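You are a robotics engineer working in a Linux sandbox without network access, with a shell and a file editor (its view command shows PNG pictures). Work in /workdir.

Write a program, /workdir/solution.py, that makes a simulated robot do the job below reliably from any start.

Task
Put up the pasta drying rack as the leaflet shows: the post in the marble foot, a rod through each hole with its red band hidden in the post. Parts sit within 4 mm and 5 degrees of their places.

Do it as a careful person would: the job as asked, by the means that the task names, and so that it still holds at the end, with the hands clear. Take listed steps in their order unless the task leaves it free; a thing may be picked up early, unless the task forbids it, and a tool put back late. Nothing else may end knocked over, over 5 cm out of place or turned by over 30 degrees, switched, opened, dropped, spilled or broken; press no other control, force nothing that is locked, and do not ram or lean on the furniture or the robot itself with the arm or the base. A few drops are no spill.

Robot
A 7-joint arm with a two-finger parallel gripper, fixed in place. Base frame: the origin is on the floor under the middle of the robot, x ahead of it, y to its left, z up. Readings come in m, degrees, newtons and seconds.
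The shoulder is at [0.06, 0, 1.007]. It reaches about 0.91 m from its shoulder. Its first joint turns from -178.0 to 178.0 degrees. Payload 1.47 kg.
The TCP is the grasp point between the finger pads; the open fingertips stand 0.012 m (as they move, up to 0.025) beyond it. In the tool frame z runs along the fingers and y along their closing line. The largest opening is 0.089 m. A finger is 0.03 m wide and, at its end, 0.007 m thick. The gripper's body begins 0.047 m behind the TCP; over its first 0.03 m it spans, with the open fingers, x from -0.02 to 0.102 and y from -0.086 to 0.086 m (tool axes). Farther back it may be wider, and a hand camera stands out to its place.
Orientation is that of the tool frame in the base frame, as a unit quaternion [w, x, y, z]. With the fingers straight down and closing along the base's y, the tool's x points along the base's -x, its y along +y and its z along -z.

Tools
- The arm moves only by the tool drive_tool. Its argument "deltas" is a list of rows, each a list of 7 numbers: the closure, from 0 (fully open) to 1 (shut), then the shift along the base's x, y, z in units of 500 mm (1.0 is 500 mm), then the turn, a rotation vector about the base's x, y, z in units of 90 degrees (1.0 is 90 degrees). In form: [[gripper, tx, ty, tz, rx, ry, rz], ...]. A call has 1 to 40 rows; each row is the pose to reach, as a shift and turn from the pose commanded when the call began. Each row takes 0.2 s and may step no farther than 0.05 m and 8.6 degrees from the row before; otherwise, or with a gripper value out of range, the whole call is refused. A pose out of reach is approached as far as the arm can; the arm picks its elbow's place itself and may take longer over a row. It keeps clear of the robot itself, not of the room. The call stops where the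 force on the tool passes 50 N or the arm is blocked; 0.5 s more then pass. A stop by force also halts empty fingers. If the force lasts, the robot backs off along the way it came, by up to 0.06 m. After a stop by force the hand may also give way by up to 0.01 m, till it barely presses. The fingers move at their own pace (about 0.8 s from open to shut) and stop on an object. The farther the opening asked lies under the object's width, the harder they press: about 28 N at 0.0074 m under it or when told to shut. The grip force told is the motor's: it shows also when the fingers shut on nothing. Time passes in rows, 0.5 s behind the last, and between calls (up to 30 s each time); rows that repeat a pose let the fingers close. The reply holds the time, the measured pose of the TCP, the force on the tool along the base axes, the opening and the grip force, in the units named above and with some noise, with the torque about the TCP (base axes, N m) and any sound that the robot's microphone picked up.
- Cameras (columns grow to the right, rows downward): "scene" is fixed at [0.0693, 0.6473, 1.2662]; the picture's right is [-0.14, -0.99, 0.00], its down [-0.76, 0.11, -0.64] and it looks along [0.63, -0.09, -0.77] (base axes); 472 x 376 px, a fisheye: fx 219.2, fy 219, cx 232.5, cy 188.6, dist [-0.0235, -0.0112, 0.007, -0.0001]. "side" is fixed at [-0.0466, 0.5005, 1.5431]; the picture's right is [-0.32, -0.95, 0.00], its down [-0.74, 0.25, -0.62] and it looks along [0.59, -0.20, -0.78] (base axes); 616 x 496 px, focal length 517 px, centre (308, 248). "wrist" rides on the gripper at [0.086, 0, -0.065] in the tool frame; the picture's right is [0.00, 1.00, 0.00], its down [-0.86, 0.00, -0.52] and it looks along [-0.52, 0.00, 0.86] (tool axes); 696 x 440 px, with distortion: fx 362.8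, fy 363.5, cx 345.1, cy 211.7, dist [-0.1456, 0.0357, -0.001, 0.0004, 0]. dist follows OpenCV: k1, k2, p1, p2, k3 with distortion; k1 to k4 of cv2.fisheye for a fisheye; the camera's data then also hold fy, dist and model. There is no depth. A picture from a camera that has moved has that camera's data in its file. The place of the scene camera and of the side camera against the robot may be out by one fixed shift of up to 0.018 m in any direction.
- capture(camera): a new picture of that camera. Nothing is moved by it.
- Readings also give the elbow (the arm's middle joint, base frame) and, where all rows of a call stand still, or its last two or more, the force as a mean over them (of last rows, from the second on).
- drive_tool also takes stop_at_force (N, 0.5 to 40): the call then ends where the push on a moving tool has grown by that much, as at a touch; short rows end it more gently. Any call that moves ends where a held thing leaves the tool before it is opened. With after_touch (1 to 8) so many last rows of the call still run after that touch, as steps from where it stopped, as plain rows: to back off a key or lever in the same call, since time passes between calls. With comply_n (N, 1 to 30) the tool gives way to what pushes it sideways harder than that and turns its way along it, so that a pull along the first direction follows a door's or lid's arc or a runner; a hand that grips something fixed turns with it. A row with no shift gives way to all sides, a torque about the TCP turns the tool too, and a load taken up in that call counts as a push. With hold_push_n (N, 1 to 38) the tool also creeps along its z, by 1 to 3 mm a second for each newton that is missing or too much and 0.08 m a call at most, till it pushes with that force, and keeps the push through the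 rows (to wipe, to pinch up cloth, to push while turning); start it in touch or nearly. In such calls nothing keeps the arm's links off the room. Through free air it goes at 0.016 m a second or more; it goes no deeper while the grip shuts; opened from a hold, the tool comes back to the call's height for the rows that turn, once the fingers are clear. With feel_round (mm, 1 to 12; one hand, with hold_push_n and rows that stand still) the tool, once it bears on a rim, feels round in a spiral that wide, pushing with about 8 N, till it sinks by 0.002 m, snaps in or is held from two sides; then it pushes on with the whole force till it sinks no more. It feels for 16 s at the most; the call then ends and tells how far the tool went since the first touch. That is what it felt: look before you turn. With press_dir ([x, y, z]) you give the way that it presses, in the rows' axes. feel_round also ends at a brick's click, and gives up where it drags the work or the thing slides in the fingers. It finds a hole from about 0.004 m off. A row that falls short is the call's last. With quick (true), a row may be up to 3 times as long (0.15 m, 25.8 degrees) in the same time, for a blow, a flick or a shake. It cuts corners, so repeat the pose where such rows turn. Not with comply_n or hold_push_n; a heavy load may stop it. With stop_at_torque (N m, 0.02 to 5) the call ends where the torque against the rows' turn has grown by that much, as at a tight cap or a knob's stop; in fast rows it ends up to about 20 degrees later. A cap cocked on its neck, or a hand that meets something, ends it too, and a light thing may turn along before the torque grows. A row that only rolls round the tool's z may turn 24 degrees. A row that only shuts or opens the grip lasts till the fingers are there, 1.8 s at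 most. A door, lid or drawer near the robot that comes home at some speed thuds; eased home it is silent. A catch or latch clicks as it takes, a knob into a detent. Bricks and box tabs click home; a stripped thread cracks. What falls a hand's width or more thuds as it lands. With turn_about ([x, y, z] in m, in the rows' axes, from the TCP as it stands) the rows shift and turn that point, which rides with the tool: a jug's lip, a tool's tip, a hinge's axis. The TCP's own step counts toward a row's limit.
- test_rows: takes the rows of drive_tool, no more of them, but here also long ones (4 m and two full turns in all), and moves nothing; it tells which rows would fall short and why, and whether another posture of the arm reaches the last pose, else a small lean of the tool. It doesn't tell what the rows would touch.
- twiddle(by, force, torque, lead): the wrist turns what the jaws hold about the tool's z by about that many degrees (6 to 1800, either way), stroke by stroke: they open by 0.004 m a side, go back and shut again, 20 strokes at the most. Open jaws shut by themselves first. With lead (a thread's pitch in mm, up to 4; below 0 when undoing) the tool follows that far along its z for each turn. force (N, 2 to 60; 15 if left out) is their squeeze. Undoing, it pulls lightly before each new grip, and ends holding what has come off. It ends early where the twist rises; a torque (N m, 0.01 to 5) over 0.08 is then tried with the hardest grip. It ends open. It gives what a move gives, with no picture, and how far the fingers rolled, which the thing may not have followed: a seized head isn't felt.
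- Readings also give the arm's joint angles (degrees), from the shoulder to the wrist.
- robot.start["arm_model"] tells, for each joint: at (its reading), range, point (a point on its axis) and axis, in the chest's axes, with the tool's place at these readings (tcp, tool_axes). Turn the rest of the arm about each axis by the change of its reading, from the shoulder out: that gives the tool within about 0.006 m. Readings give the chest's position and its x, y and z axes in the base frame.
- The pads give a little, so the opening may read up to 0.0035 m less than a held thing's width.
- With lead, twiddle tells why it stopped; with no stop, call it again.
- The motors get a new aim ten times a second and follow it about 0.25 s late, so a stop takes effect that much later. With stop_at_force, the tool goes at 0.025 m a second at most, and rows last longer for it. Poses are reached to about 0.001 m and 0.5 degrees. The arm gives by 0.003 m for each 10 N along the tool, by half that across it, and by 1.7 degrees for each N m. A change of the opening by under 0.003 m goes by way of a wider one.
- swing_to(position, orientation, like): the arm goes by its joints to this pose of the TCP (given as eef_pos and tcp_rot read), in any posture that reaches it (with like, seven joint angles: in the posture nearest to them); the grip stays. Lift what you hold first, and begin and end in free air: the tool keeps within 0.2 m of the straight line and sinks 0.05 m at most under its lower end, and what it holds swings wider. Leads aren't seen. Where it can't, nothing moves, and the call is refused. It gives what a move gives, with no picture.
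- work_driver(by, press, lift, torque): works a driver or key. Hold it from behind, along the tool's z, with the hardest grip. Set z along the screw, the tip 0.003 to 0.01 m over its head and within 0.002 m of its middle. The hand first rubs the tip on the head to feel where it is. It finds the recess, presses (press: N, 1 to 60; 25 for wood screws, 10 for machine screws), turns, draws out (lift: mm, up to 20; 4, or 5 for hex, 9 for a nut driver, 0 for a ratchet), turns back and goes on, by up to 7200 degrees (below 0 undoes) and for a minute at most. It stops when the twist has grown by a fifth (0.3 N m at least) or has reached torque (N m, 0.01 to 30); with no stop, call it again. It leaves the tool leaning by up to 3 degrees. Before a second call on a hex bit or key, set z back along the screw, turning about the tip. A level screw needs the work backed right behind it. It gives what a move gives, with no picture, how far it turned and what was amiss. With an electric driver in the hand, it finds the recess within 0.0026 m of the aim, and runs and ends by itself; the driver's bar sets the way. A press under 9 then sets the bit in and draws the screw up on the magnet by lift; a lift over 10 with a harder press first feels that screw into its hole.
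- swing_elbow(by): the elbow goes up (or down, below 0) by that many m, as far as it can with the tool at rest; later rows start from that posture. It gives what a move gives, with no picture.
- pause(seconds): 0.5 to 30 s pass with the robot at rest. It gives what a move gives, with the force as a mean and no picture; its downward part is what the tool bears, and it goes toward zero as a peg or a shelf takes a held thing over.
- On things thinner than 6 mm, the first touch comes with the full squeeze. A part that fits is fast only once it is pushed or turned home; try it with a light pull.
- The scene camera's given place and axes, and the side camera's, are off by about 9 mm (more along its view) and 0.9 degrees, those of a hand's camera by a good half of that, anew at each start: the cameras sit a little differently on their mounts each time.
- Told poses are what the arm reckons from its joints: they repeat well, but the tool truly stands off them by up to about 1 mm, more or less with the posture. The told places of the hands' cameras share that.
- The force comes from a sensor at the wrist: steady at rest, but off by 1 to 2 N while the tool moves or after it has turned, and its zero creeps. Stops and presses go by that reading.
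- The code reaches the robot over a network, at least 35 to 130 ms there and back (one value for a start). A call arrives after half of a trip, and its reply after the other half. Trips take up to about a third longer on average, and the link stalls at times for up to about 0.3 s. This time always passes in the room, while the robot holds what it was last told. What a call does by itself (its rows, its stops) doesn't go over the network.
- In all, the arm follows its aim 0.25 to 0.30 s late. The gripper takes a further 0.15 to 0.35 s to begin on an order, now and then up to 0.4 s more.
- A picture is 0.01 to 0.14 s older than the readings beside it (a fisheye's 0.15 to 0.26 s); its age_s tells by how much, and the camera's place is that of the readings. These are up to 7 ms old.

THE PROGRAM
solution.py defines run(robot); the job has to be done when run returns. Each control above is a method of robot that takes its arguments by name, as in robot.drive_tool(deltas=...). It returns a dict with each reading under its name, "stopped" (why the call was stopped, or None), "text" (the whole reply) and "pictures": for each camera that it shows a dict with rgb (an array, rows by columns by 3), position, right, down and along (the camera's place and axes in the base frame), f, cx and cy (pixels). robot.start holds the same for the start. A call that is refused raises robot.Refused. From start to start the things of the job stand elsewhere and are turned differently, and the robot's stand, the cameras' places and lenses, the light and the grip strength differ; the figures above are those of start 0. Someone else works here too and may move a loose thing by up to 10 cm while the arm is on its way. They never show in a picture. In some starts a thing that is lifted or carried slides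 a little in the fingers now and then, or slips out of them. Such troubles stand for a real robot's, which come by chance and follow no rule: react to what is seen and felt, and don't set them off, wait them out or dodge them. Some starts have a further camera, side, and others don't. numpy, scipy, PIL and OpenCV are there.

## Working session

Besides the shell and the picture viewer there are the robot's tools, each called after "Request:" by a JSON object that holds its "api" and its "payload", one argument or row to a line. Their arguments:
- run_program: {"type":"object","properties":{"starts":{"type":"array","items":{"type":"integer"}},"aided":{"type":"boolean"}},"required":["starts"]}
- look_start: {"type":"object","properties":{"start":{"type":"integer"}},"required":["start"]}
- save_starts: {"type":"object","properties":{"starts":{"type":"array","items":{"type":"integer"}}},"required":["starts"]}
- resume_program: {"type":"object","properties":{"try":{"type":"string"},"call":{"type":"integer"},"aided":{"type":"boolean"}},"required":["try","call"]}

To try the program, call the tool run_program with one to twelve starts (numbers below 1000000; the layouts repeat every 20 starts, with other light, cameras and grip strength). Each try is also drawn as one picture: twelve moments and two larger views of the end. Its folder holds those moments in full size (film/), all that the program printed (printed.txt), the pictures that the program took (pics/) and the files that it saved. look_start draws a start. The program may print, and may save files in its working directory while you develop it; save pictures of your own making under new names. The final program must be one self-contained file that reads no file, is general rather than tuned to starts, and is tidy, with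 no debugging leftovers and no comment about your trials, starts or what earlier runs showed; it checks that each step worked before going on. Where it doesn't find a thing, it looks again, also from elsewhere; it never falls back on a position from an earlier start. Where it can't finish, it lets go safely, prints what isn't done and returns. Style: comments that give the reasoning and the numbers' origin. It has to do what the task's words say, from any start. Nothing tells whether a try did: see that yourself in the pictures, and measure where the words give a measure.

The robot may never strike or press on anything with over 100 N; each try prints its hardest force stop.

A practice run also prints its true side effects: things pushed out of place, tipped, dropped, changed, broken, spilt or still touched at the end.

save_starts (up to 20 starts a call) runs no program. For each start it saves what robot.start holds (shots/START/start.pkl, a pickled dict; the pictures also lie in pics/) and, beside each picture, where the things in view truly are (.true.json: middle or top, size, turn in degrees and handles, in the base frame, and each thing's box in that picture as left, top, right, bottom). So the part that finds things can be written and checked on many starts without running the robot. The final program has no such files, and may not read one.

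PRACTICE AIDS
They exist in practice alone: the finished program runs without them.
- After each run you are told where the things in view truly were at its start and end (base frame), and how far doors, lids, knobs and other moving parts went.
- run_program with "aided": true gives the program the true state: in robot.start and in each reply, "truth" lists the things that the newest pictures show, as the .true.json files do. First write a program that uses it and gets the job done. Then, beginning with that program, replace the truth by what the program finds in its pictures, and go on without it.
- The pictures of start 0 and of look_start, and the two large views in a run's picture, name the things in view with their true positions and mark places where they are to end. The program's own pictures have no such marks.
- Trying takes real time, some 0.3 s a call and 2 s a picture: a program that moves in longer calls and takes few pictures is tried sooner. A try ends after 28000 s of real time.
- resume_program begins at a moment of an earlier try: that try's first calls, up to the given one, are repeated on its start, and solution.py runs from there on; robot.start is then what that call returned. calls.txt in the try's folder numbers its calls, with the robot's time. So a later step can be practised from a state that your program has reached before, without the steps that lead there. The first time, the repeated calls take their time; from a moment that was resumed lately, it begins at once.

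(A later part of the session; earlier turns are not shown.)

```bash
cd /workdir; cat dev/p5*.py
```

```text
# ---------------------------------------------------------------- taking stock
DROOP = 2.0     # degrees that a rod hangs in its hole, by the play, when it sticks out


class Bench:
    """What is known of the things on the table, and the looking that finds it out."""

    def __init__(self, robot):
        self.room = Room()
        self.arm = Arm(robot, self.room)
        self.foot = self.post = self.seat = None
        self.loose = []         # rods that lie about
        self.placed = {}        # rods in the post, by hole
        self.calibrated = False

    @property
    def standing(self):
        return self.post is not None and self.post.shape is SHAFT

    @property
    def rack(self):
        return [self.post, *self.placed.values()] if self.standing else []

    def update_room(self):
        parts = [self.foot, self.post, *self.loose, *self.placed.values()]
        self.room.parts = [part for part in parts if part and part is not self.arm.load]

    def hole(self, k, side=0):
        """The pose of a rod that is home in hole k; side (0 or 180) turns it round."""
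        return self.post.pose * lying(HOLE_Z[k] * Z, HOLE_TURN[k] + side)

    def offset(self, k):
        """How far the rod in hole k is from home, along the hole."""
        return self.hole(k).inv()(self.placed[k].pose.p)[2]

    def look_at(self, target, distance, tilt, headings=(-25, 25)):
        """A view that has the target over the fingers, or beside their load. headings
        count from the target's bearing; straight along it the last joint is at its end.
        They come in pairs, the best first. More tilt brings the hand nearer to the robot, where the reach calls for it."""
        arm = self.arm
        sight = turn(Y * -24) @ turn(X * (25 if arm.load else 0)) @ Z
        options = {}
        for (rank, heading), more in product(enumerate(headings), (0, 15, 30)):
            R = hand_axes(arm.bearing(target) + heading, tilt + more)
            vantage = Pose(target - R @ (distance * sight + arm.mount.pose.p), R)
            options[heading, more] = (more / 30 + rank // 2 / 2, [vantage])
        if not arm.travel(options):
            raise OutOfReach("no clear way to a place to look from")
        return arm.look()

    def scan(self, spots):
        """Views from high above of those spots that the arm can look at."""
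        for spot in spots:
            with suppress(OutOfReach):
                yield self.look_at(spot, 0.55, -8)

    def locate_foot(self):
        """Look for the foot where it was, then all round the robot's front."""
        under = self.arm.chain.shoulder * [1, 1, 0] + FOOT_TOP * Z
        spots = [under + reach * level(bearing)
                 for reach in (0.45, 0.6) for bearing in (15, -30, 60, -75, 105)]
        for view in self.scan([self.foot.pose.p, *spots] if self.foot else spots):
            foot = find_foot(view)
            if foot and (foot.shape is FOOT or self.standing):
                if self.calibrated:
                    level_foot(foot)
                    fit([view], [foot], 6, self.rack)
                return foot
        raise Setback("the marble foot is not to be seen")

    def move_rack(self, pose):
        """Believe the post to stand at this pose, and its rods to have gone with it."""
        for rod in self.placed.values():
            rod.pose = pose.nudged(self.post.pose.offset(rod.pose))
        self.post.pose = pose

    def follow_rack(self):
        """The rack has gone where its foot is; its holes and rods tell how it is turned."""
        centre = self.foot.pose.p
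        self.move_rack(Pose(centre, self.seat.R))
        views = self.circle_rack()
        clear = [view.clear() for view in views]

        def mark(angle):
            about = Pose(centre, turn(Z * angle)) * Pose(-centre)
            rack = [Part(part.shape, about * part.pose) for part in self.rack]
            return sum(nearness(views, clear, part, rack) for part in rack)

        self.seat = self.post.pose * Pose(R=turn(Z * max(range(-60, 61, 2), key=mark)))
        self.measure_rack(views, HOLES)

    def view_rack(self, azimuth, turns):
        """A slanting view of the rack, heading for this azimuth plus one of the turns."""
        middle = self.post.pose(0.15 * Z)
        return self.look_at(middle, 0.32, 20, np.add(turns, azimuth - self.arm.bearing(middle)))

    def circle_rack(self):
        """Two views across each other, so that no rod is seen end on in both."""
        first = self.view_rack(self.arm.bearing(self.post.pose.p), (-45, 45, -25, 25))
        return [first, self.view_rack(azimuth_of(first.camera.R[:, 2]), (-90, 90, -60, 60))]

    def measure_post(self, views):
        """Fit the standing post. One view tells little of its distance, so every fit starts
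        from its seat: the pose at which two views last saw it."""
        self.move_rack(self.seat)
        post = Part(SHAFT, self.seat, (1, 1, 0.7, 0.2, 0.2, 0.7))
        fit(views, [post], 10, [rod for rod in (self.arm.load, *self.placed.values()) if rod])
        trace("post", post.prior.inv() * post.pose, post.pose.p * 1000, post.seen, post.share)  #DEV
        if post.share < 0.6:
            raise Setback("the post doesn't stand where it should")
        self.move_rack(post.pose)
        if len(views) > 1:
            self.seat = post.pose

    def measure_rack(self, views, holes):
        """Fit the standing post, and see if and where a rod sits in each of these holes."""
        self.measure_post(views)
        for k in holes:
            home = self.hole(k)
            rod = self.placed.pop(k, None) or Part(ROD, home)
            guesses = [home * Pose(R=turn(Y * -DROOP * np.clip(e / 0.03, -1, 1))) * Pose(e * Z)
                       for e in np.arange(-0.14, 0.141, 0.005)]
            refit(views, rod, guesses, (1, 0.5, 5, 1, 0.5, 0.01), self.rack)
            if rod.share > 0.5: trace("   sits", k, home.inv()(rod.pose.p) * 1000, np.degrees(rod.pose.R[2, 2]), rod.seen, rod.share)  #DEV
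            if rod.seen > 30 and rod.share > 0.65:
                # Its axis has to pass through the hole's middle.
                rod.pose = rod.pose * Pose(rod.pose.inv()(home.p) * [1, 1, 0])
                self.placed[k] = rod
        trace_fit(views, self.rack)  #DEV
        self.update_room()

    def find_loose(self):
        """Look round the foot till all that isn't yet built in is found; gives the views."""
        centre, outward = self.foot.pose.p, self.arm.bearing(self.foot.pose.p)
        spots = [(0, 0), (-0.08, -0.28), (-0.08, 0.28), (-0.2, 0), (0.05, -0.4), (0.05, 0.4),
                 (-0.25, -0.4), (-0.25, 0.4)]
        post, rods, views = self.post if self.standing else None, [], []
        for view in self.scan(centre + turn(Z * outward) @ [*spot, 0] for spot in spots):
            views.append(view)
            self.room.leaflet = self.room.leaflet or find_leaflet(view, self.foot, outward)
            post = post or find_post(view)
            for rod in find_rods(view):
                # Rods lie 0.045 m apart on their rests; half of that tells them apart.
                if all(np.linalg.norm(rod.pose.p - known.pose.p) > 0.022 for known in rods):
                    rods.append(rod)
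            if post and len(rods) + len(self.placed) >= len(HOLES):
                break
        self.post, self.loose, self.room.floor = post, rods, TABLE_Z
        self.update_room()
        trace("survey", self.foot.pose, self.room.leaflet, len(self.loose), self.post and self.post.pose(0.117 * Z))  #DEV
        return views

    def calibrate(self, views):
        """The camera sits some 5 mm off its told place and the joints 0.2 degrees off
        their readings, but the holes leave under a millimetre. Both errors follow from
        asking that the foot and the rods lie at one place, seen from all sides."""
        level_foot(self.foot)
        for rod in self.loose:
            rod.expect(lying([*rod.pose.p[:2], REST_Z], azimuth_of(rod.pose.R[:, 2])),
                       (0.3, 20, 20, 5, 0.05, 0.01))
        parts = [self.foot, *self.loose]
        for count in range(1, len(views) + 1):
            fit(views[:count], parts, 10, calibrate=True)
        way_round = np.sign(self.arm.joints[6])     # so that the last joint unwinds
        for heading, tilt, distance in ((30, 15, 0.3), (90, 28, 0.28), (170, -22, 0.32),
                                        (-95, 28, 0.28), (-40, -20, 0.22)):
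            with suppress(OutOfReach):
                views.append(self.look_at(self.foot.pose.p, distance, tilt, [way_round * heading]))
                fit(views, parts, 14, calibrate=True)
        trace("mount", self.arm.mount.prior.inv() * self.arm.mount.pose, np.degrees(self.arm.zeros.off).round(2), self.foot.pose, [round(p.share, 2) for p in parts])  #DEV
        if self.foot.share < 0.88:
            raise Setback("the views of the foot don't agree")
        self.calibrated = True

    def find_rack(self):
        if self.standing:
            with suppress(Setback):     # most likely it is where it was
                self.measure_rack(self.circle_rack(), HOLES)
                return
        self.foot = self.locate_foot()
        if self.standing and self.foot.shape is FOOT:       # the socket is empty after all
            self.post, self.placed = None, {}
        self.update_room()
        if self.standing:
            self.follow_rack()

    def take_stock(self):
        self.find_rack()
        if self.arm.load:
            return
        before = self.loose
        views = self.find_loose()
        if not self.calibrated:
            self.calibrate(views)
            return
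        for rod in self.loose:      # it takes two views to tell how high a fallen rod lies
            if all(np.linalg.norm(rod.pose.p - old.pose.p) > 0.01 for old in before):
                with suppress(OutOfReach):
                    views.append(self.look_at(rod.pose.p, 0.4, 5, (-80, 80, -50, 50)))
            fit(views, [rod], 8, self.rack)


def level_foot(foot):
    """Expect the foot flat on the table."""
    foot.expect(Pose([*foot.pose.p[:2], FOOT_TOP], foot.pose.R), (20, 20, 0.3, 0.01, 0.01, 5))
```

```bash
cd /workdir; cat dev/p6*.py
```

```text
# ---------------------------------------------------------------- the job
HOVER = 0.06 * Z                # from a grasp up to where the arm may swing
BACK = Pose(-0.07 * Z)          # the same, along the fingers
POST_GAP, ROD_GAP = 0.050, 0.024    # openings that leave 6 to 7 mm on each side
AT_MOUTH = ROD_HALF + POST_R    # what a rod has still to go when its tip is at the hole
BEFORE = AT_MOUTH + 0.012
# Where along it and at what tilt a rod may be taken, with a cost. The first grip brings it
# home in one stroke with its tip in view. The others are for a cramped arm, a rod under
# the rack, or one flat on the table. All miss the rest's bars, 0.08 m from the middle.
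ROD_GRIPS = {(-0.05, 20): 0, (0.03, 20): 0, (-0.11, 20): 1.2,
             (-0.05, 8): 1, (0.03, 8): 0.5, (-0.11, 8): 2.5}
HIDDEN = POST_R - BAND_HALF     # a rod may be this far from home before its band shows
LEAN = 3.0                      # degrees that the post gives in its socket to a light push


def grasp(part, along, tilt, roll=0, end=1):
    """Tool pose that holds a lying part at this point of its axis. The camera is toward
    the part's -z (with end -1, its +z); the fingers lean away from it by tilt, and aside
    by roll. Their tips go 0.006 m past the axis, but stay 0.0015 m over the table. Where
    that leaves under 0.0015 m, there is no grasp."""
    point, ahead = part.pose(end * along * Z), end * part.pose.R[:, 2]
    point[2] = max(point[2], TABLE_Z + part.shape.radius)
    R = turn(roll * ahead) @ hand_axes(azimuth_of(ahead), tilt + np.degrees(np.arcsin(ahead[2])))
    corner = np.abs(R[2, :2]) @ [0.015, part.shape.radius + 0.013]
    past = min(0.006, (point[2] - corner - TABLE_Z - 0.0015) / -R[2, 2])
    if past < 0.0015:
        return None
    return Pose(point + (past - tip_depth(2 * part.shape.radius)) * R[:, 2], R)


def rod_in_tool(rod, hold):
    """The pose that a rod has in this grasp, with z toward its tip and x to the hand."""
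    held = hold.inv() * rod.pose
    ahead = held.R[:, 2] * -np.sign(held.R[0, 2])
    return Pose(held.p, np.column_stack([np.cross(ahead, Y), -Y, ahead]))


def zigzag(first, last, count):
    """Rows (to go, dip, up) from first to last that go 0.001 m up and down by turns.
    Each comes twice, to give the arm time to follow."""
    rows = np.column_stack([np.linspace(first, last, count), 0.001 * (-1) ** np.arange(count)])
    return np.repeat(rows, 2, axis=0)


class Job(Bench):
    def __init__(self, robot):
        super().__init__(robot)
        self.way_out = []       # poses by which the hand gets back to free air
        self.origin = None      # where the part in the fingers lay

    # ------------------------------------------------------------ holding
    def take(self, part, gap=0):
        """Shut the fingers on the part. The pads give by up to 0.0035 m."""
        arm = self.arm
        arm.grip(gap)
        if not -0.004 < arm.gap - 2 * part.shape.radius < 0.002:
            raise Setback("the fingers missed the part")
        arm.load, arm.held = part, arm.pose.inv() * part.pose
        self.update_room()

    def pick_up(self, part, hold):
        arm = self.arm
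        self.way_out, self.origin = [hold.shifted(HOVER)], part.pose
        arm.move(hold.shifted(0.6 * HOVER), hold, limit=6, step=0.005)
        self.take(part)
        arm.move(hold.shifted(HOVER), step=0.008)
        self.way_out = []

    def release(self):
        """Let go, and take the hand back along its fingers."""
        arm = self.arm
        gap = ROD_GAP if arm.load.shape is ROD else POST_GAP + 0.02
        arm.load, self.way_out = None, [arm.aim * BACK]
        arm.grip(gap)
        self.update_room()
        self.withdraw()

    def withdraw(self):
        """Back to free air. A load that is caught would drag the rack, so it is let go."""
        way, self.way_out = self.way_out, []
        if way and not self.arm.slide(*way, limit=7, step=0.005) and self.arm.load:
            self.release()

    def put_back(self):
        """Lay the load down where it was taken from; failing that, on what is under it."""
        arm = self.arm
        hold = self.origin * arm.held.inv()
        if not arm.travel({"back": (0, [hold.shifted(1.5 * HOVER), hold])}):
            hold = arm.aim.shifted((hold.p[2] - arm.aim.p[2]) * Z)
        arm.slide(hold, limit=4, step=0.004)
        self.release()

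    def see_load(self, view, others=()):
        """The pose that the load has in the fingers, where it may have swung round, sunk or
        slid lengthwise; None if it isn't recognised."""
        arm, part = self.arm, self.arm.load
        pads = Pose(0.018 * Z)
        guesses = [arm.pose * pads * Pose(sunk * Z, turn(Y * angle)) * pads.inv() * arm.held
                   * Pose(slid * Z) for angle in range(-21, 22, 3)
                   for sunk in np.linspace(-0.003, 0.009, 5) for slid in np.linspace(-0.008, 0.008, 5)]
        refit([view], part, guesses, (2, 1, 3, 1, 3, 0.4), others)
        trace("held", arm.held.inv() * arm.pose.inv() * part.pose, part.seen, part.share, arm.gap)  #DEV
        return arm.pose.inv() * part.pose if part.share > 0.6 else None

    def check_load(self, view):
        held = self.see_load(view)
        if not held:
            self.withdraw()
            self.put_back()
            raise Setback("the part sat askew in the fingers")
        self.arm.held = held

    # ------------------------------------------------------------ the post
    def tenon_pose(self, held, side, lean, inset, depth):
        """Tool pose with the post leaning, so that one corner of its tenon is lowest. That
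        corner is inset from the socket's own in both directions, and depth under the rim."""
        toward = np.array([np.sign(held.R[2, 0]), 1, 0])
        corner = toward * [*TENON, 0]
        R = turn(np.cross(Z, toward) * lean)
        post = Pose(corner - inset * toward - depth * Z - R @ (corner - TENON_LEN * Z), R)
        return self.foot.pose * Pose(R=turn(Z * side)) * post * held.inv()

    def post_ways(self, held):
        """The tenon fits either way round."""
        stages = (7, 0.004, -0.04), (7, 0.004, 0), (0, 0, TENON_LEN)
        return {side: (0, [self.tenon_pose(held, side, *stage) for stage in stages])
                for side in (0, 180)}

    def lift_post(self):
        """Take the post near its centre of mass, 0.12 m over the shoulder. The more the
        fingers lean toward the tenon, the less the hand has to turn up to stand it."""
        arm = self.arm
        if not self.post:
            raise Setback("the post is not to be seen")
        middle = self.post.pose(0.09 * Z)
        heading = azimuth_of(self.post.pose.R[:, 2]) - arm.bearing(middle)
        view = self.look_at(middle, 0.32, 0, heading + np.array([-10, 10, -90, 90]))
        self.post = post = find_post(view)
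        if not post:
            raise Setback("the post is no longer where it lay")
        self.update_room()
        trace("post", post.pose(0.117 * Z), post.share)  #DEV
        others = [part for part in self.room.parts if part is not post]
        options = {}
        for along, tilt in product((0.115, 0.09, 0.15), (-35, -25, -15, -5, 5)):
            hold = grasp(post, along, tilt)
            way = hold and [hold.shifted(HOVER), hold]
            if way and hand_room(way, POST_GAP, others) > 0:
                held = hold.inv() * post.pose
                cost = arm.least_cost(self.post_ways(held), laden_balls(POST, held))
                if cost < np.inf:
                    options[along, tilt] = (cost + 30 * abs(along - 0.115), way)
        arm.grip(POST_GAP)
        choice = arm.travel(options)
        if not choice:
            raise Setback("the post lies where the hand can't take it")
        fit([arm.look()], [post.expect(post.pose, (0.7, 2, 2, 1, 0.5, 0.3))], 12)
        trace("post", post.prior.inv() * post.pose, post.seen, post.share)  #DEV
        hold = grasp(post, *choice)
        if post.share < 0.8 or not hold:
            raise Setback("the post is no longer where it lay")
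        self.pick_up(post, hold)

    def sink_tenon(self, side):
        """Neither tenon nor socket is bevelled. So the tenon goes in corner first, which
        forgives 4 mm, is pushed into the socket's corner, and only then stood upright.
        Says whether it went home."""
        arm, tool = self.arm, partial(self.tenon_pose, self.arm.held, side)

        def depth(lean, inset):
            return (tool(lean, inset, 0).p - arm.pose.p)[2]

        self.way_out = [tool(3, 0.002, -0.01), tool(7, 0.004, -0.04)]
        arm.slide(tool(7, 0.004, -0.025), limit=4, step=0.004)
        if arm.slide(tool(7, 0.004, 0.015), limit=3, step=0.0015):
            raise Setback("the foot isn't under the post")
        touch = depth(7, 0.004)
        if touch < -0.012:
            raise Setback("the post met something before the foot")
        arm.slide(tool(7, -0.002, touch), limit=10, step=0.001)
        arm.slide(tool(7, -0.002, touch + 0.003), limit=6, step=0.001)
        arm.slide(tool(3, -0.0015, touch + 0.003), tool(0, -0.001, touch + 0.003), limit=10)
        arm.slide(tool(0, 0, depth(0, 0)), limit=10)
        arm.slide(tool(0, 0, touch + TENON_LEN + 0.005), limit=8, step=0.0015)
        trace("touch", touch, "sunk", depth(0, 0), arm.force)  #DEV
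        # At the first touch the corner was in by up to 4 mm already.
        return -0.007 < depth(0, 0) - touch - TENON_LEN < 0.003

    def plant_post(self):
        """The grip may roll the post by some degrees, unseen, and the socket forgives
        about two. So each further try turns it a little."""
        arm = self.arm
        side = arm.travel(self.post_ways(arm.held))
        if side is None:
            raise Setback("no clear way to the socket")
        for twist in (0, -2.5, 2.5, -5, 5):
            self.check_load(arm.look())
            if self.sink_tenon(side + twist):
                break
            arm.move(*self.way_out, limit=10, step=0.003)
        else:
            raise Setback("the tenon didn't go into the socket")
        self.seat = self.foot.pose * Pose(R=turn(Z * side))
        self.post = Part(SHAFT, self.seat)
        self.release()
        self.measure_rack(self.circle_rack(), [])
        if abs(self.post.pose.p[2] - FOOT_TOP) > 0.003:
            raise Setback("the post isn't down on the foot")

    # ------------------------------------------------------------ the rods
    def rod_pose(self, held, k, side, to_go, dip=0, up=0, right=0):
        """Tool pose with the rod on the line of hole k, to_go short of home. With a dip
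        (degrees) it slopes down to the far mouth; with one under 0, to the near mouth."""
        mouth = np.sign(dip) * POST_R
        return (self.hole(k, side) * Pose([up, right, mouth], turn(Y * -dip))
                * Pose(-(mouth + to_go) * Z) * held.inv())

    def to_go(self, k, side):
        return -self.hole(k, side).inv()(self.arm.load.pose.p)[2]

    def stroke_end(self, held, k, side):
        """What the rod has still to go when the hand has come within 6 mm of the post."""
        return next(to_go for to_go in np.arange(0, 1, 0.005) if hand_room(
            [self.rod_pose(held, k, side, to_go)], ROD_GAP, [self.post]) > 0.006)

    def rod_ways(self, held, k, wide=1):
        """Ways into hole k from either side: a pose to look from, the tip before the hole,
        the stroke's end. The first is up and aside by as much as brings the post out from
        behind the fingers; best to the right, where no lower rod is."""
        sight = wide * np.linalg.norm(held(AT_MOUTH * Z) - self.arm.mount.pose.p)
        ways = {}
        for side in (0, 180):
            tool = partial(self.rod_pose, held, k, side)
            stroke = [tool(BEFORE), tool(self.stroke_end(held, k, side))]
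            for cost, right in ((0, 0.4), (0.4, -0.4)):
                ways[side, right] = (cost, [tool(BEFORE, 0, 0.22 * sight, right * sight), *stroke])
        return ways

    def grip_cost(self, k, along, tilt):
        """How ill a grip suits hole k: the strain, and 1 more if it takes a second stroke."""
        rod = Part(ROD, lying(REST_Z * Z, 0))
        held = rod_in_tool(rod, grasp(rod, along, tilt))
        return (self.arm.least_cost(self.rod_ways(held, k), laden_balls(ROD, held))
                + (self.stroke_end(held, k, 0) > 0))

    def lift_rod(self, k):
        """The rod nearest to the foot goes first, before the rack grows over it."""
        arm = self.arm
        costs = {grip: cost + self.grip_cost(k, *grip) for grip, cost in ROD_GRIPS.items()}
        trace("costs", list(costs.values()))  #DEV
        arm.grip(ROD_GAP)
        for rod in sorted(self.loose, key=lambda rod: rod.distance(self.foot.pose.p)):
            others = [part for part in self.room.parts if part is not rod]
            options = {}
            for grip, roll, end in product(costs, (0, -15, 15), (1, -1)):
                hold = grasp(rod, *grip, roll, end)
                if hold and costs[grip] < np.inf:
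                    way = [hold.shifted(HOVER), hold]
                    if (hand_room(way, ROD_GAP, self.rack) > 0.012
                            and hand_room(way, ROD_GAP, others) > 0):
                        options[(*grip, roll, end)] = (costs[grip] + abs(roll) / 40, way)
            choice = arm.travel(options)
            if choice:
                break
        else:
            raise Setback("no rod lies where the hand can take it")
        guesses = [rod.pose * Pose([up, aside, 0])
                   for up, aside in product((-0.008, 0, 0.008), (-0.005, 0, 0.005))]
        refit([arm.look()], rod, guesses, (0.7, 4, 4, 2, 0.5, 0.01), self.rack)
        trace("rod", rod.prior.inv() * rod.pose, rod.pose.p[2], rod.seen, rod.share)  #DEV
        hold = grasp(rod, *choice)
        if rod.share < 0.7 or not hold:
            raise Setback("the rod is no longer where it lay")
        rod.pose = hold * rod_in_tool(rod, hold)
        self.loose.remove(rod)
        self.pick_up(rod, hold)

    def push_rod(self, k, side, goal):
        """Slide the held rod along its hole, till it has that much to go; says whether it
        got there. 7 N at the top hole would tip the foot, so the push stops at 4 N.

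        The least rubbing drags the loose post into a lean, and a level rod then wedges in
        the slanting hole. So the rod dips as the hole would. Wagging it through the hole's
        1.2 mm of play first lets the tip slip in, and at the end lets the post fall back."""
        arm, tool = self.arm, partial(self.rod_pose, self.arm.held, k, side)
        start, entry = self.to_go(k, side), []
        if start > AT_MOUTH > goal:
            start = AT_MOUTH - 0.012
            entry = zigzag((AT_MOUTH, 0), (start, 0), 7)
        dip = np.clip(np.degrees((start - goal) / HOLE_Z[k]), -LEAN, LEAN)
        give = HOLE_Z[k] * np.radians(dip)
        stroke = [*entry, (start, 0), (start - give, dip), (goal, dip)]
        arrived = arm.slide(*starmap(tool, stroke), limit=4, step=0.003)
        trace("pushed" if arrived else "JAM", k, self.hole(k, side).inv() * arm.load.pose, (arm.force @ self.hole(k, side).R).round(1))  #DEV
        if not arrived:
            goal = self.to_go(k, side) + give
        arm.slide(tool(goal, dip), *starmap(tool, zigzag((goal, dip), (goal, 0), 5)), tool(goal),
                  step=0.003)
        return arrived

    def sight_hole(self, k, wide):
        """Go to look at hole k, and give the side. Rod and post are measured in one picture,
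        so most errors of the arm cancel."""
        arm = self.arm
        choice = arm.travel(self.rod_ways(arm.held, k, wide))
        if not choice:
            raise Setback("no clear way to the hole")
        view = arm.look()
        self.check_load(view)
        self.measure_post([view])
        trace_fit([view], [self.post, arm.load])  #DEV
        return choice[0]

    def on_line(self, k, within):
        """Whether the held rod is seen to point at hole k, or to run through it."""
        arm, rod = self.arm, self.arm.load
        if not self.see_load(arm.look(), [self.post]):
            return False
        trace("on line", rod.pose.inv()(self.hole(k).p) * 1000)  #DEV
        return np.hypot(*rod.pose.inv()(self.hole(k).p)[:2]) < within

    def thread_rod(self, k):
        """The rod may shift in the fingers at any time, so it is looked at before the push,
        and again before it is let go. One that binds 0.025 m deep or more hangs there
        safely, and can be taken afresh. Else it is drawn back for another try."""
        arm = self.arm
        for wide in (1, 1.3, 1.15, 1):
            side = self.sight_hole(k, wide)
            tool = partial(self.rod_pose, arm.held, k, side)
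            self.way_out = [arm.aim]
            arm.move(tool(BEFORE), step=0.012)
            self.way_out = []
            if self.on_line(k, 0.003):
                arm.move(tool(AT_MOUTH + 0.006))
                self.push_rod(k, side, self.stroke_end(arm.held, k, side))
                threaded = self.to_go(k, side) < AT_MOUTH - 0.025 and self.on_line(k, 0.006)
                if threaded or not self.push_rod(k, side, BEFORE):
                    self.placed[k] = arm.load
                    self.release()
                    return
            arm.move(tool(BEFORE + 0.01, up=0.03))
        raise Setback("the rod doesn't find its hole")

    def shift_rod(self, k):
        """Take the rod in hole k again and bring it home, or as near as the grip allows.
        A light grip, 3 mm under its width, lets it settle. Where higher rods are in the
        way, the hand comes flat at its end."""
        arm, rod = self.arm, self.placed[k]
        others = [part for part in self.room.parts if part is not rod]
        grips = [(along, 20) for along in (0.03, -0.01, -0.055, -0.08, -0.105)]
        options = {}
        for side, grip in product((0, 180), grips + [(-0.115, 50), (-0.115, 75)]):
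            home = self.hole(k, side)
            hold = grasp(rod, *grip, end=np.sign(rod.pose.R[:, 2] @ home.R[:, 2]))
            held = rod_in_tool(rod, hold)
            end = self.stroke_end(held, k, side)
            way = [hold * BACK, hold, self.rod_pose(held, k, side, end)]
            room = hand_room([*way, way[-1] * BACK], ROD_GAP, others)
            if room > 0.002 and (end == 0 or end + 0.02 < -home.inv()(rod.pose.p)[2]):
                options[side, grip, end] = (0.003 / room + (end > 0) + 10 * end, way)
        arm.grip(ROD_GAP)
        choice = arm.travel(options)
        if not choice:
            raise Setback("the hand can't get at a rod that isn't home")
        (side, _, end), (outside, hold, _) = choice, options[choice][1]
        rod.pose, self.way_out = hold * rod_in_tool(rod, hold), [outside]
        arm.move(hold, limit=4, step=0.004)
        self.take(rod, 2 * ROD_R - 0.003)
        self.push_rod(k, side, end)
        self.release()

    def centre_rod(self, k, within):
        """Look at the rod from the side, and shift it till it is that near to home. The
        place to look from changes, since a wooden floor behind an end can mislead."""
        for allowed, aside in zip(np.linspace(within, HIDDEN, 5), (-15, 20, -25, 12, -15)):
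            view = self.view_rack(azimuth_of(self.hole(k).R[:, 1]),
                                  (aside, 180 + aside, -aside, 180 - aside))
            self.measure_rack([view], [k])
            if k not in self.placed:
                raise Setback("the rod isn't in its hole")
            if abs(self.offset(k)) < allowed:
                return
            self.shift_rod(k)
        raise Setback("a rod doesn't stay in the middle")

    # ------------------------------------------------------------ the whole
    def recover(self):
        """After a setback: open fingers that hold nothing, and get back to free air."""
        arm = self.arm
        with suppress(Setback):
            arm.rest()
        if not arm.load and arm.opening < ROD_GAP:
            arm.grip(max(arm.gap + 0.012, ROD_GAP))
            self.way_out = self.way_out or [arm.aim.shifted(HOVER / 2)]
        self.withdraw()

    def work(self):
        """Do what is left to do, in the leaflet's order: the post, then the rods from the
        lowest up."""
        arm = self.arm
        self.take_stock()
        if not self.standing:
            if not arm.load:
                self.lift_post()
            self.plant_post()
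        for k in HOLES:
            if k not in self.placed:
                if not arm.load:
                    self.lift_rod(k)
                self.thread_rod(k)
                self.centre_rod(k, HIDDEN / 2)      # the other half is for the look's error
                arm.whim = 0
            elif abs(self.offset(k)) > HIDDEN and not arm.load:
                self.centre_rod(k, HIDDEN)
        self.measure_rack(self.circle_rack(), HOLES)
        for k in [k for k in self.placed if abs(self.offset(k)) > HIDDEN]:
            self.centre_rod(k, HIDDEN)
        if self.undone():
            raise Setback("the last look found a fault")

    def undone(self):
        faults = [] if self.standing else ["the post isn't in the foot"]
        for k in HOLES:
            if k not in self.placed:
                faults.append(f"hole {k + 1} has no rod")
            elif abs(self.offset(k)) > HIDDEN:
                faults.append(f"rod {k + 1} is {1000 * abs(self.offset(k)):.0f} mm off its middle")
        return faults


def run(robot):
    """Work on after each setback, till six in a row have brought nothing."""
    job = Job(robot)
    fewest, in_a_row = np.inf, 0
    while in_a_row < 6:
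        try:
            job.recover()
            if in_a_row > 1 and job.arm.load:
                job.put_back()      # to take it another way
            job.work()
            print("The rack is up.")
            return
        except Setback as setback:
            print(f"Setback: {setback}.")
        left = len(job.undone())
        fewest, in_a_row = min(fewest, left), 1 if left < fewest else in_a_row + 1
        job.arm.whim = in_a_row - 1
    with suppress(Setback):
        job.recover()
        if job.arm.load:
            job.put_back()
    print("Not done: " + "; ".join(job.undone() or ["the last check"]) + ".")
```

```bash
cd /workdir; cat dev/hooks.py dev/build.sh dev/ed.py dev/tr.sh; ls dev runs | tail -90
```

```text
# ---- development tracing
import pickle as _pk, time as _tm
_FITS, _ROB = [], [None]
_MODEL = {'arm_model': {'at': [75.27, -21.92, 0.34, 132.83, 0.11, 68.97, -104.55], 'range': [[-175.0, 175.0], [-116.0, 118.0], [-175.0, 175.0], [-3.0, 181.0], [-175.0, 175.0], [-95.0, 178.0], [-175.0, 175.0]], 'point': [[0.06, 0.0, 0.0], [0.06, 0.0, 0.0], [0.0322, -0.1058, 0.2718], [0.0443, -0.0586, 0.2914], [0.1309, 0.278, 0.2415], [0.1309, 0.278, 0.2415], [0.15, 0.3518, 0.1447]], 'axis': [[0.0, 0.0, 1.0], [-0.9671, 0.2542, 0.0], [-0.0949, -0.361, 0.9277], [-0.9685, 0.249, -0.0022], [0.2333, 0.9045, -0.357], [-0.9683, 0.2496, -0.0004], [0.0009, 0.0019, -1.0]], 'slides': [False, False, False, False, False, False, False], 'tcp': [0.1501, 0.3521, -0.0051], 'tool_axes': [[-1.0, -0.0016, -0.0009], [-0.0016, 1.0, 0.0019], [0.0009, 0.0019, -1.0]]}, 'chest position': [0.0, -0.0, 1.0069], 'chest axes': [[1.0, 0.0, 0.0], [0.0, 1.0, 0.0], [0.0, 0.0, 1.0]]}
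def _fmt(x):
    if isinstance(x, Pose):
        return "<" + " ".join("%.1f" % v for v in x.p * 1000) + " | " + " ".join("%.2f" % v for v in turn_between(np.eye(3), x.R)) + ">"
    if isinstance(x, (np.ndarray, list, tuple)): return "[" + " ".join(_fmt(v) for v in x) + "]"
    if isinstance(x, (float, np.floating)): return "%.4g" % round(float(x), 4)
    return str(x)
_print = print
def _log(*a):
    with open("trace.txt", "a") as f: _print(*a, file=f)
def print(*a): _print("#%d" % _ROB[0].n, *a); _log("#%d" % _ROB[0].n, "!!", *a)
def trace(*a): _log("#%d" % _ROB[0].n, *map(_fmt, a))
_vi = View.__init__
def _init(s, picture, *a):
    _vi(s, picture, *a); s.num = _ROB[0].pics; s.meta = {k: v for k, v in picture.items() if k != "rgb"}
View.__init__ = _init
def trace_fit(views, parts):
    pp = lambda p: (p.p, p.R)
    v = views[-1]
    _FITS.append(dict(call=_ROB[0].n, views=[(v.num, v.meta, (pp(v.stance.told), v.stance.points, v.stance.axes, v.jitter.off), v.gap) for v in views], mount=pp(v.mount.pose), mount0=pp(v.mount.prior), zeros=v.stance.zeros.off,
                      parts=[(getattr(p.shape.outline,'__name__','rim_outline'), pp(p.pose), pp(p.prior), p.slack, p.seen, p.share) for p in parts]))
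class _Wrap:
    def __init__(s, r):
        s.r, s.start, s.Refused, s.n, s.pics = r, dict(r.start), r.Refused, 0, 0
        if "wrist" not in (s.start.get("pictures") or {}) or "joint angles" not in s.start or "arm_model" not in s.start:
            _log("resumed", list(s.start))
            s.start.update(r.pause(seconds=0.5)); s.start["pictures"] = r.capture(camera="wrist")["pictures"]
            for k, v in _MODEL.items(): s.start.setdefault(k, v)
        s.joints = s.start["joint angles"]
    def __getattr__(s, name):
        def call(**kw):
            s.n += 1
            try: out = getattr(s.r, name)(**kw)
            except s.Refused as e:
                _log("#%d" % s.n, "REFUSED", name, str(e)[:40], np.int32(s.joints), np.int32(kw.get("like", []))); raise
            s.joints = out.get("joint angles", s.joints)
            if name == "capture" and kw["camera"] == "wrist": s.pics += 1
            if out.get("stopped"): _log("#%d" % s.n, "stopped:", out["stopped"].replace("the force on the tool changed by as much as was asked", "limit").split("; the commanded")[0][:150], out.get("wrist_force"))
            for k in out:
                if "sound" in k or "hear" in k: _log("#%d" % s.n, "SOUND", k, out[k])
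            s.last = out
            if name != "capture": open("texts.txt", "a").write("#%d %s %s\n%s\n" % (s.n, name, {k: v for k, v in kw.items() if k != "deltas"}, out.get("text")))
            return out
        return call
_run = run
def run(robot):
    _ROB[0] = _Wrap(robot); del _FITS[:]; t = _tm.time(); c = _tm.process_time()
    try: _run(_ROB[0])
    finally:
        _pk.dump(_FITS, open("fits.pkl", "wb"))
        print("real %.0f cpu %.0f pics %d" % (_tm.time() - t, _tm.process_time() - c, _ROB[0].pics))
cd /workdir
if [ "$1" = final ]; then cat dev/p[0-9]_*.py | grep -v '#DEV$' > solution.py; else cat dev/p[0-9]_*.py $1 dev/hooks.py > solution.py; fi
python3 -c "import ast;ast.parse(open('solution.py').read())"
def sub(f,a,b):
    f='/workdir/dev/'+f; t=open(f).read(); assert t.count(a)==1,(f,a,t.count(a)); open(f,'w').write(t.replace(a,b))
def between(f,a,b,new):
    f='/workdir/dev/'+f; t=open(f).read(); i=t.index(a); j=t.index(b,i) if b else len(t); open(f,'w').write(t[:i]+new+t[j:])
P1,P2,P3,P4,P5,P6='p1_geom.py p2_edges.py p3_find.py p4_arm.py p5_job.py p6_work.py'.split()
# tr.sh RUN from to
awk -v a=$2 -v b=$3 '{n=substr($1,2)+0; if(n>=a&&n<=b) print}' /workdir/runs/$1*/trace.txt | cut -c1-170
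dev:
ba.py
ba2.py
base0.py
build.sh
ed.py
ends.py
fits.py
hooks.py
kin0.py
lib.py
mont.py
p1_geom.py
p2_edges.py
p3_find.py
p4_arm.py
p5_job.py
p6_work.py
plant.py
shifts.py
sim.py
sw.py
t1.py
t10.py
t11.py
t12.py
t13.py
t14.py
t15.py
t16.py
t17.py
t18.py
t2.py
t3.py
t4.py
t5.py
t6.py
t7.py
t8.py
t9.py
tr.sh
x1.py
x2.py

runs:
002_start2
003_start16
004_start2
005_start2
006_start0
006_start16
006_start2
007_start0
007_start16
007_start2
007_start5
008_start0
009_start2
009_start3
009_start4
010_start3
011_start20
011_start21
011_start22
011_start27
011_start29
011_start32
012_start23
012_start24
012_start25
012_start26
012_start28
012_start30
012_start31
012_start33
012_start34
012_start35
012_start36
012_start38
013_start30
```

```bash
cd /workdir; cat dev/lib.py; cat dev/t18.py; cat dev/fits.py; grep -n -E "held|on line|pushed|JAM" runs/013_start30/trace.txt | cut -c1-140 | head -80
```

```text
import glob,pickle,sys,json
sys.path.insert(0,'/workdir/dev'); sys.path.insert(0,'/workdir')
from mont import mont
def trace(*a): print(*a)
def trace_fit(*a): pass
for f in sorted(glob.glob('/workdir/dev/p[0-9]_*.py')): exec(compile(open(f).read(),f,'exec'))
np.set_printoptions(precision=4,suppress=True,linewidth=200)
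def draw(view,parts,s=2,gain=None,mask=False):
    gain=gain or 230/np.percentile(view.rgb,99.5)
    im=cv2.resize(np.uint8(np.clip(view.rgb[...,::-1]*gain,0,255)),None,fx=s,fy=s,interpolation=cv2.INTER_CUBIC)
    if mask:
        c,_=cv2.findContours(cv2.resize(np.uint8(1-view.clear()),None,fx=s,fy=s,interpolation=0),cv2.RETR_LIST,cv2.CHAIN_APPROX_SIMPLE); cv2.drawContours(im,c,-1,(255,100,0),1)
    for p in parts:
        tc=view.camera.inv()*p.pose
        for u in view.pixels(tc(p.shape.outline(tc.inv().p)[:,:3])):
            if abs(u).max()<3000: cv2.circle(im,tuple(int(round(x)) for x in (u+0.5)*s-0.5),1,(0,255,0) if p.shape.radius<0.01 else (255,0,255),-1)
    return im
def show(pose,ref=None):
    o=(ref or Pose()).offset(pose); return np.round(np.r_[o[:3]*1000,np.degrees(o[3:])],2)
def toolof(l):
    q=l['tcp_rot']; return Pose(l['eef_pos'],Rotation.from_quat([*q[1:],q[0]]).as_matrix())
class Fake:
    class Refused(Exception): pass
    def __init__(s,start): s.start=start
from fits import *
import os,time
res=[]
for run in sorted(os.listdir('runs')):
    if run[:3] not in sys.argv[1:]: continue
    d,F=loadfits(run)
    T={int(l.split()[0][1:]):l for l in open(d+'/trace.txt') if ' held <' in l}
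    for i,f in enumerate(F):
        if len(f['parts'])==7 and f['call'] in T:
            V,P=getfit(d,f); b=P[0].prior; tool=V[0].stance.tool; held=tool.inv()*b
            old=Pose(*F[i+2]['parts'][0][1]); os_=F[i+2]['parts'][0][5]
            pads=Pose(0.018*Z); p=Part(P[0].shape,b); t=time.time()
            g=[tool*pads.shifted(drop*Z)*Pose(R=turn(Y*a))*pads.inv()*held*Pose(by*Z) for a in range(-21,22,3) for drop in (-0.003,0,0.003,0.006,0.009) for by in (-0.008,-0.004,0,0.004,0.008)]
            refit(V,p,g,(2,1,3,1,3,0.4))
            dd=np.linalg.norm(p.pose(0.13*Z)-old(0.13*Z))*1000
            second=f['call']-3 in T
            res.append((p.shape is ROD,second,p.share))
            if dd>1 or p.share<0.84: print(run,f['call'],'rod' if p.shape is ROD else 'post',second,show(p.pose,b),'%d %.2f'%(p.seen,p.share),'old %.2f'%os_,show(old,b))
r=np.array(res)
for k in (0,1): print(np.percentile(r[(r[:,0]==1)&(r[:,1]==k),2],[0,2,5,10,50]),time.time()-t)
# usage: fits.py RUNPREFIX [cols scale call...]   (lists fits, or draws the last fit made at those calls)
from lib import *
SH={v.outline.__name__:v for v in list(globals().values()) if isinstance(v,Shape)}
def loadfits(run):
    d=glob.glob(f'/workdir/runs/{run}*')[0]
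    return d,pickle.load(open(d+'/fits.pkl','rb'))
def getfit(d,f):
    pics=sorted(glob.glob(d+'/pics/*_wrist.png'),key=lambda n:int(n.split('/')[-1].split('_')[0]))
    m=Part(None,Pose(*f['mount']))
    z=Unknown(np.radians([0.01, 0.2, 0.2, 0.2, 0.2, 0.2, 0.01])); z.off=f['zeros']
    V=[View(dict(meta,rgb=cv2.imread(pics[n])[...,::-1]),Stance(Pose(*t[0]),t[1],t[2],z),g,m) for n,meta,t,g in f['views']]
    for v,x in zip(V,f['views']): v.jitter.off=x[2][3]
    P=[]
    for name,pose,prior,slack,seen,share in f['parts']:
        p=Part(SH[name],Pose(*prior)); p.pose=Pose(*pose); p.slack=slack; p.off=p.prior.offset(p.pose); P.append(p)
    return V,P
if __name__=='__main__':
    d,F=loadfits(sys.argv[1])
    if len(sys.argv)==2:
        for f in F: print(f['call'],[v[0] for v in f['views']],[(p[0][:4],int(p[4]),round(float(p[5]),2)) for p in f['parts']])
    else:
        ims=[]
        for c in sys.argv[4:]:
            V,P=getfit(d,[f for f in F if f['call']<=int(c.rstrip('a'))][-1])
            for v in (V if c.endswith('a') else V[-1:]):
                im=draw(v,P,float(sys.argv[3])); cv2.putText(im,c,(3,15),0,0.5,(0,255,255)); ims.append(im)
        mont(ims,int(sys.argv[2]),'/workdir/pics/m.png')
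16:#38 held <-0.9 -0.4 0.0 | -0.54 -0.16 -0.64> 86 0.814 0.0357
20:#48 held <-0.1 -0.5 0.1 | -0.22 0.06 -0.71> 86 0.9302 0.0357
24:#58 held <0.9 -1.8 0.0 | -0.92 -0.45 -0.51> 86 0.9302 0.0361
36:#88 held <-1.5 -0.5 -0.8 | 0.02 -1.49 0.00> 49 0.9592 0.0118
38:#91 held <0.0 -0.2 -0.1 | 0.12 -0.01 0.00> 50 0.88 0.0118
39:#91 on line [1.01 0.7193 160]
40:#94 pushed 0 <0.9 0.1 0.5 | -0.08 -2.84 0.09> [-0.4 0.1 -0.4]
41:#97 held <0.2 -0.2 0.2 | 0.08 0.18 -0.00> 17 0.65 0.0118
42:#97 on line [-0.2156 0.1874 0.041]
50:#113 held <0.3 0.0 -1.2 | -0.02 -0.15 0.00> 51 0.9608 0.0118
52:#116 held <0.0 -0.0 0.1 | -0.01 0.05 0.00> 51 0.8431 0.0118
53:#116 on line [0.2854 0.2102 160]
54:#119 pushed 1 <1.6 -0.3 0.3 | 0.05 -2.75 -0.10> [-0.8 0.1 -0.2]
55:#122 held <-0.0 -0.0 0.2 | -0.04 0.09 0.00> 18 0.7 0.0118
56:#122 on line [-0.7877 -0.0179 -0.5875]
61:#132 pushed 1 <0.2 0.2 0.1 | 0.13 0.58 -0.19> [-0.2 0.2 0.3]
69:#151 held <-4.0 -0.1 -0.3 | 0.06 -3.43 0.00> 50 0.96 0.0118
71:#154 held <0.0 0.0 0.0 | -0.01 0.02 -0.00> 50 0.82 0.0118
72:#154 on line [1.866 0.2034 159.7]
73:#157 pushed 2 <1.0 0.2 0.6 | -0.09 -2.91 -0.03> [-0.5 0.2 -0.1]
74:#160 held <0.2 -0.2 0.2 | 0.07 0.20 -0.00> 17 0.6 0.0118
75:#162 pushed 2 <-7.4 -0.4 -159.7 | 0.08 2.95 0.26> [-0.3 0.1 -0]
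77:#167 held <0.0 0.0 -0.0 | 0.00 -0.02 0.00> 50 0.92 0.0118
79:#170 held <-0.0 0.0 0.2 | -0.04 0.11 -0.00> 50 0.82 0.0118
80:#170 on line [-0.0553 -0.277 159.9]
81:#173 pushed 2 <1.3 0.1 0.6 | -0.16 -2.70 -0.18> [-0.7 0.1 -0.3]
82:#176 held <0.4 -0.1 0.2 | 0.04 0.21 0.00> 18 0.65 0.0118
83:#176 on line [-0.1174 0.6673 -0.4718]
88:#186 pushed 2 <0.1 0.2 0.7 | -0.23 0.39 0.01> [0.9 -0.1 0.7]
98:#207 held <0.6 -0.4 -0.8 | -0.01 -0.15 -0.00> 50 0.96 0.0118
100:#210 held <-0.0 -0.1 0.0 | 0.03 -0.00 0.00> 50 0.84 0.0118
101:#210 on line [0.1005 -0.7321 160.4]
102:#213 pushed 3 <0.9 0.5 0.2 | -0.09 -2.99 -0.14> [-0.6 0.1 -0.3]
103:#216 held <0.1 -0.1 0.0 | 0.10 0.17 -0.00> 17 0.6 0.0118
104:#218 pushed 3 <-7.6 -0.1 -159.6 | 0.02 2.99 0.04> [-0.3 0.2 0.2]
106:#223 held <0.1 -0.1 -0.1 | 0.07 0.08 0.00> 50 0.98 0.0118
108:#226 held <-0.0 -0.0 0.2 | -0.03 0.13 -0.00> 50 0.76 0.0118
109:#226 on line [-0.481 -0.9082 159.1]
110:#229 pushed 3 <1.4 0.1 0.5 | -0.04 -2.81 -0.07> [-0.8 -0 -0.1]
111:#232 held <-0.0 -0.1 0.2 | 0.00 0.13 -0.00> 17 0.6 0.0118
112:#234 pushed 3 <-7.3 -0.3 -159.5 | 0.06 2.93 0.04> [-0.2 0.1 -0]
114:#239 held <-0.0 -0.1 0.1 | 0.02 -0.00 -0.00> 50 0.94 0.0118
116:#242 held <-0.0 0.1 0.0 | -0.04 -0.02 -0.00> 50 0.88 0.0118
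117:#242 on line [0.6716 -0.6759 160]
118:#245 pushed 3 <0.7 0.8 0.4 | -0.18 -2.85 0.25> [-0.1 0.1 0.1]
119:#248 held <0.1 -0.2 0.3 | 0.04 0.29 -0.00> 17 0.6 0.0118
120:#250 pushed 3 <-7.2 0.7 -159.8 | -0.05 2.90 -0.13> [-0.2 -0 -0]
122:#255 held <-0.0 0.1 -0.0 | -0.06 0.01 0.00> 50 0.94 0.0118
124:#258 held <-0.0 -0.1 0.1 | 0.03 0.07 -0.00> 50 0.86 0.0118
125:#258 on line [0.5516 0.5324 159.3]
127:#260 JAM 3 <0.3 -0.6 -139.1 | 0.25 0.08 -0.00> [0.4 0.2 -2.6]
128:#262 pushed 3 <-8.3 1.3 -158.7 | -0.34 2.82 0.14> [0.1 0.1 -0]
137:#284 held <-2.8 0.0 0.1 | -0.02 -2.17 -0.00> 50 0.92 0.0118
139:#287 held <-0.0 -0.2 -0.0 | 0.06 -0.04 0.00> 50 0.84 0.0118
140:#287 on line [0.7253 0.9178 160.7]
141:#290 pushed 3 <0.7 0.4 0.4 | -0.04 -2.89 -0.13> [-0.4 -0.1 -0.3]
142:#293 held <-17.1 -1.2 -2.7 | 0.57 -18.92 0.06> 33 0.7879 0.0118
143:#293 on line [17 1.416 -2.254]
144:#295 pushed 3 <-7.2 -0.4 -160.2 | -0.00 2.89 0.11> [-0.2 0.1 0.2]
146:#300 held <0.1 -0.1 -0.3 | 0.08 -0.06 0.00> 50 0.94 0.0118
148:#303 held <0.0 0.1 0.2 | -0.04 0.12 -0.00> 50 0.88 0.0118
149:#303 on line [-0.1035 -0.1331 160]
150:#306 pushed 3 <0.6 -0.0 0.2 | 0.15 -2.86 -0.04> [-1.8 -0.2 0.1]
151:#309 held <0.3 -0.2 0.1 | 0.07 0.14 0.00> 17 0.6 0.0118
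152:#311 pushed 3 <-6.0 -0.6 -160.1 | 0.01 3.08 -0.05> [-0.3 0 0.1]
154:#316 held <-0.2 -0.1 0.1 | 0.05 -0.21 0.00> 50 0.92 0.0118
156:#319 held <-0.0 0.1 0.2 | -0.07 0.10 0.00> 50 0.86 0.0118
157:#319 on line [0.1245 -0.0305 160.3]
158:#322 pushed 3 <1.4 -0.4 0.0 | -0.06 -3.03 0.01> [-0.4 -0.2 -0.2]
159:#325 held <0.5 -0.0 -0.0 | 0.02 0.19 0.00> 19 0.65 0.0118
160:#325 on line [-1.063 0.4888 0.2558]
168:#341 held <0.8 -0.7 -1.0 | -0.06 -0.07 -0.00> 50 0.86 0.0118
170:#344 held <0.0 -0.2 -0.1 | 0.12 -0.04 -0.00> 51 0.902 0.0118
171:#344 on line [0.3678 0.462 159.8]
172:#347 pushed 4 <0.8 -0.1 0.2 | -0.06 -2.81 0.41> [-1 0.1 -0.4]
173:#350 held <0.4 -0.1 -0.3 | 0.14 0.05 -0.00> 18 0.7 0.0118
174:#350 on line [-0.5299 -0.3214 -0.1601]
179:#360 pushed 4 <0.5 -0.4 -0.0 | 0.06 0.66 -0.13> [0.1 -0.2 -0.1]
187:#380 held <0.8 -0.7 -1.5 | 0.08 -0.38 0.00> 50 0.92 0.0118
189:#383 held <0.0 -0.1 0.1 | 0.01 0.11 -0.00> 50 0.9 0.0118
```

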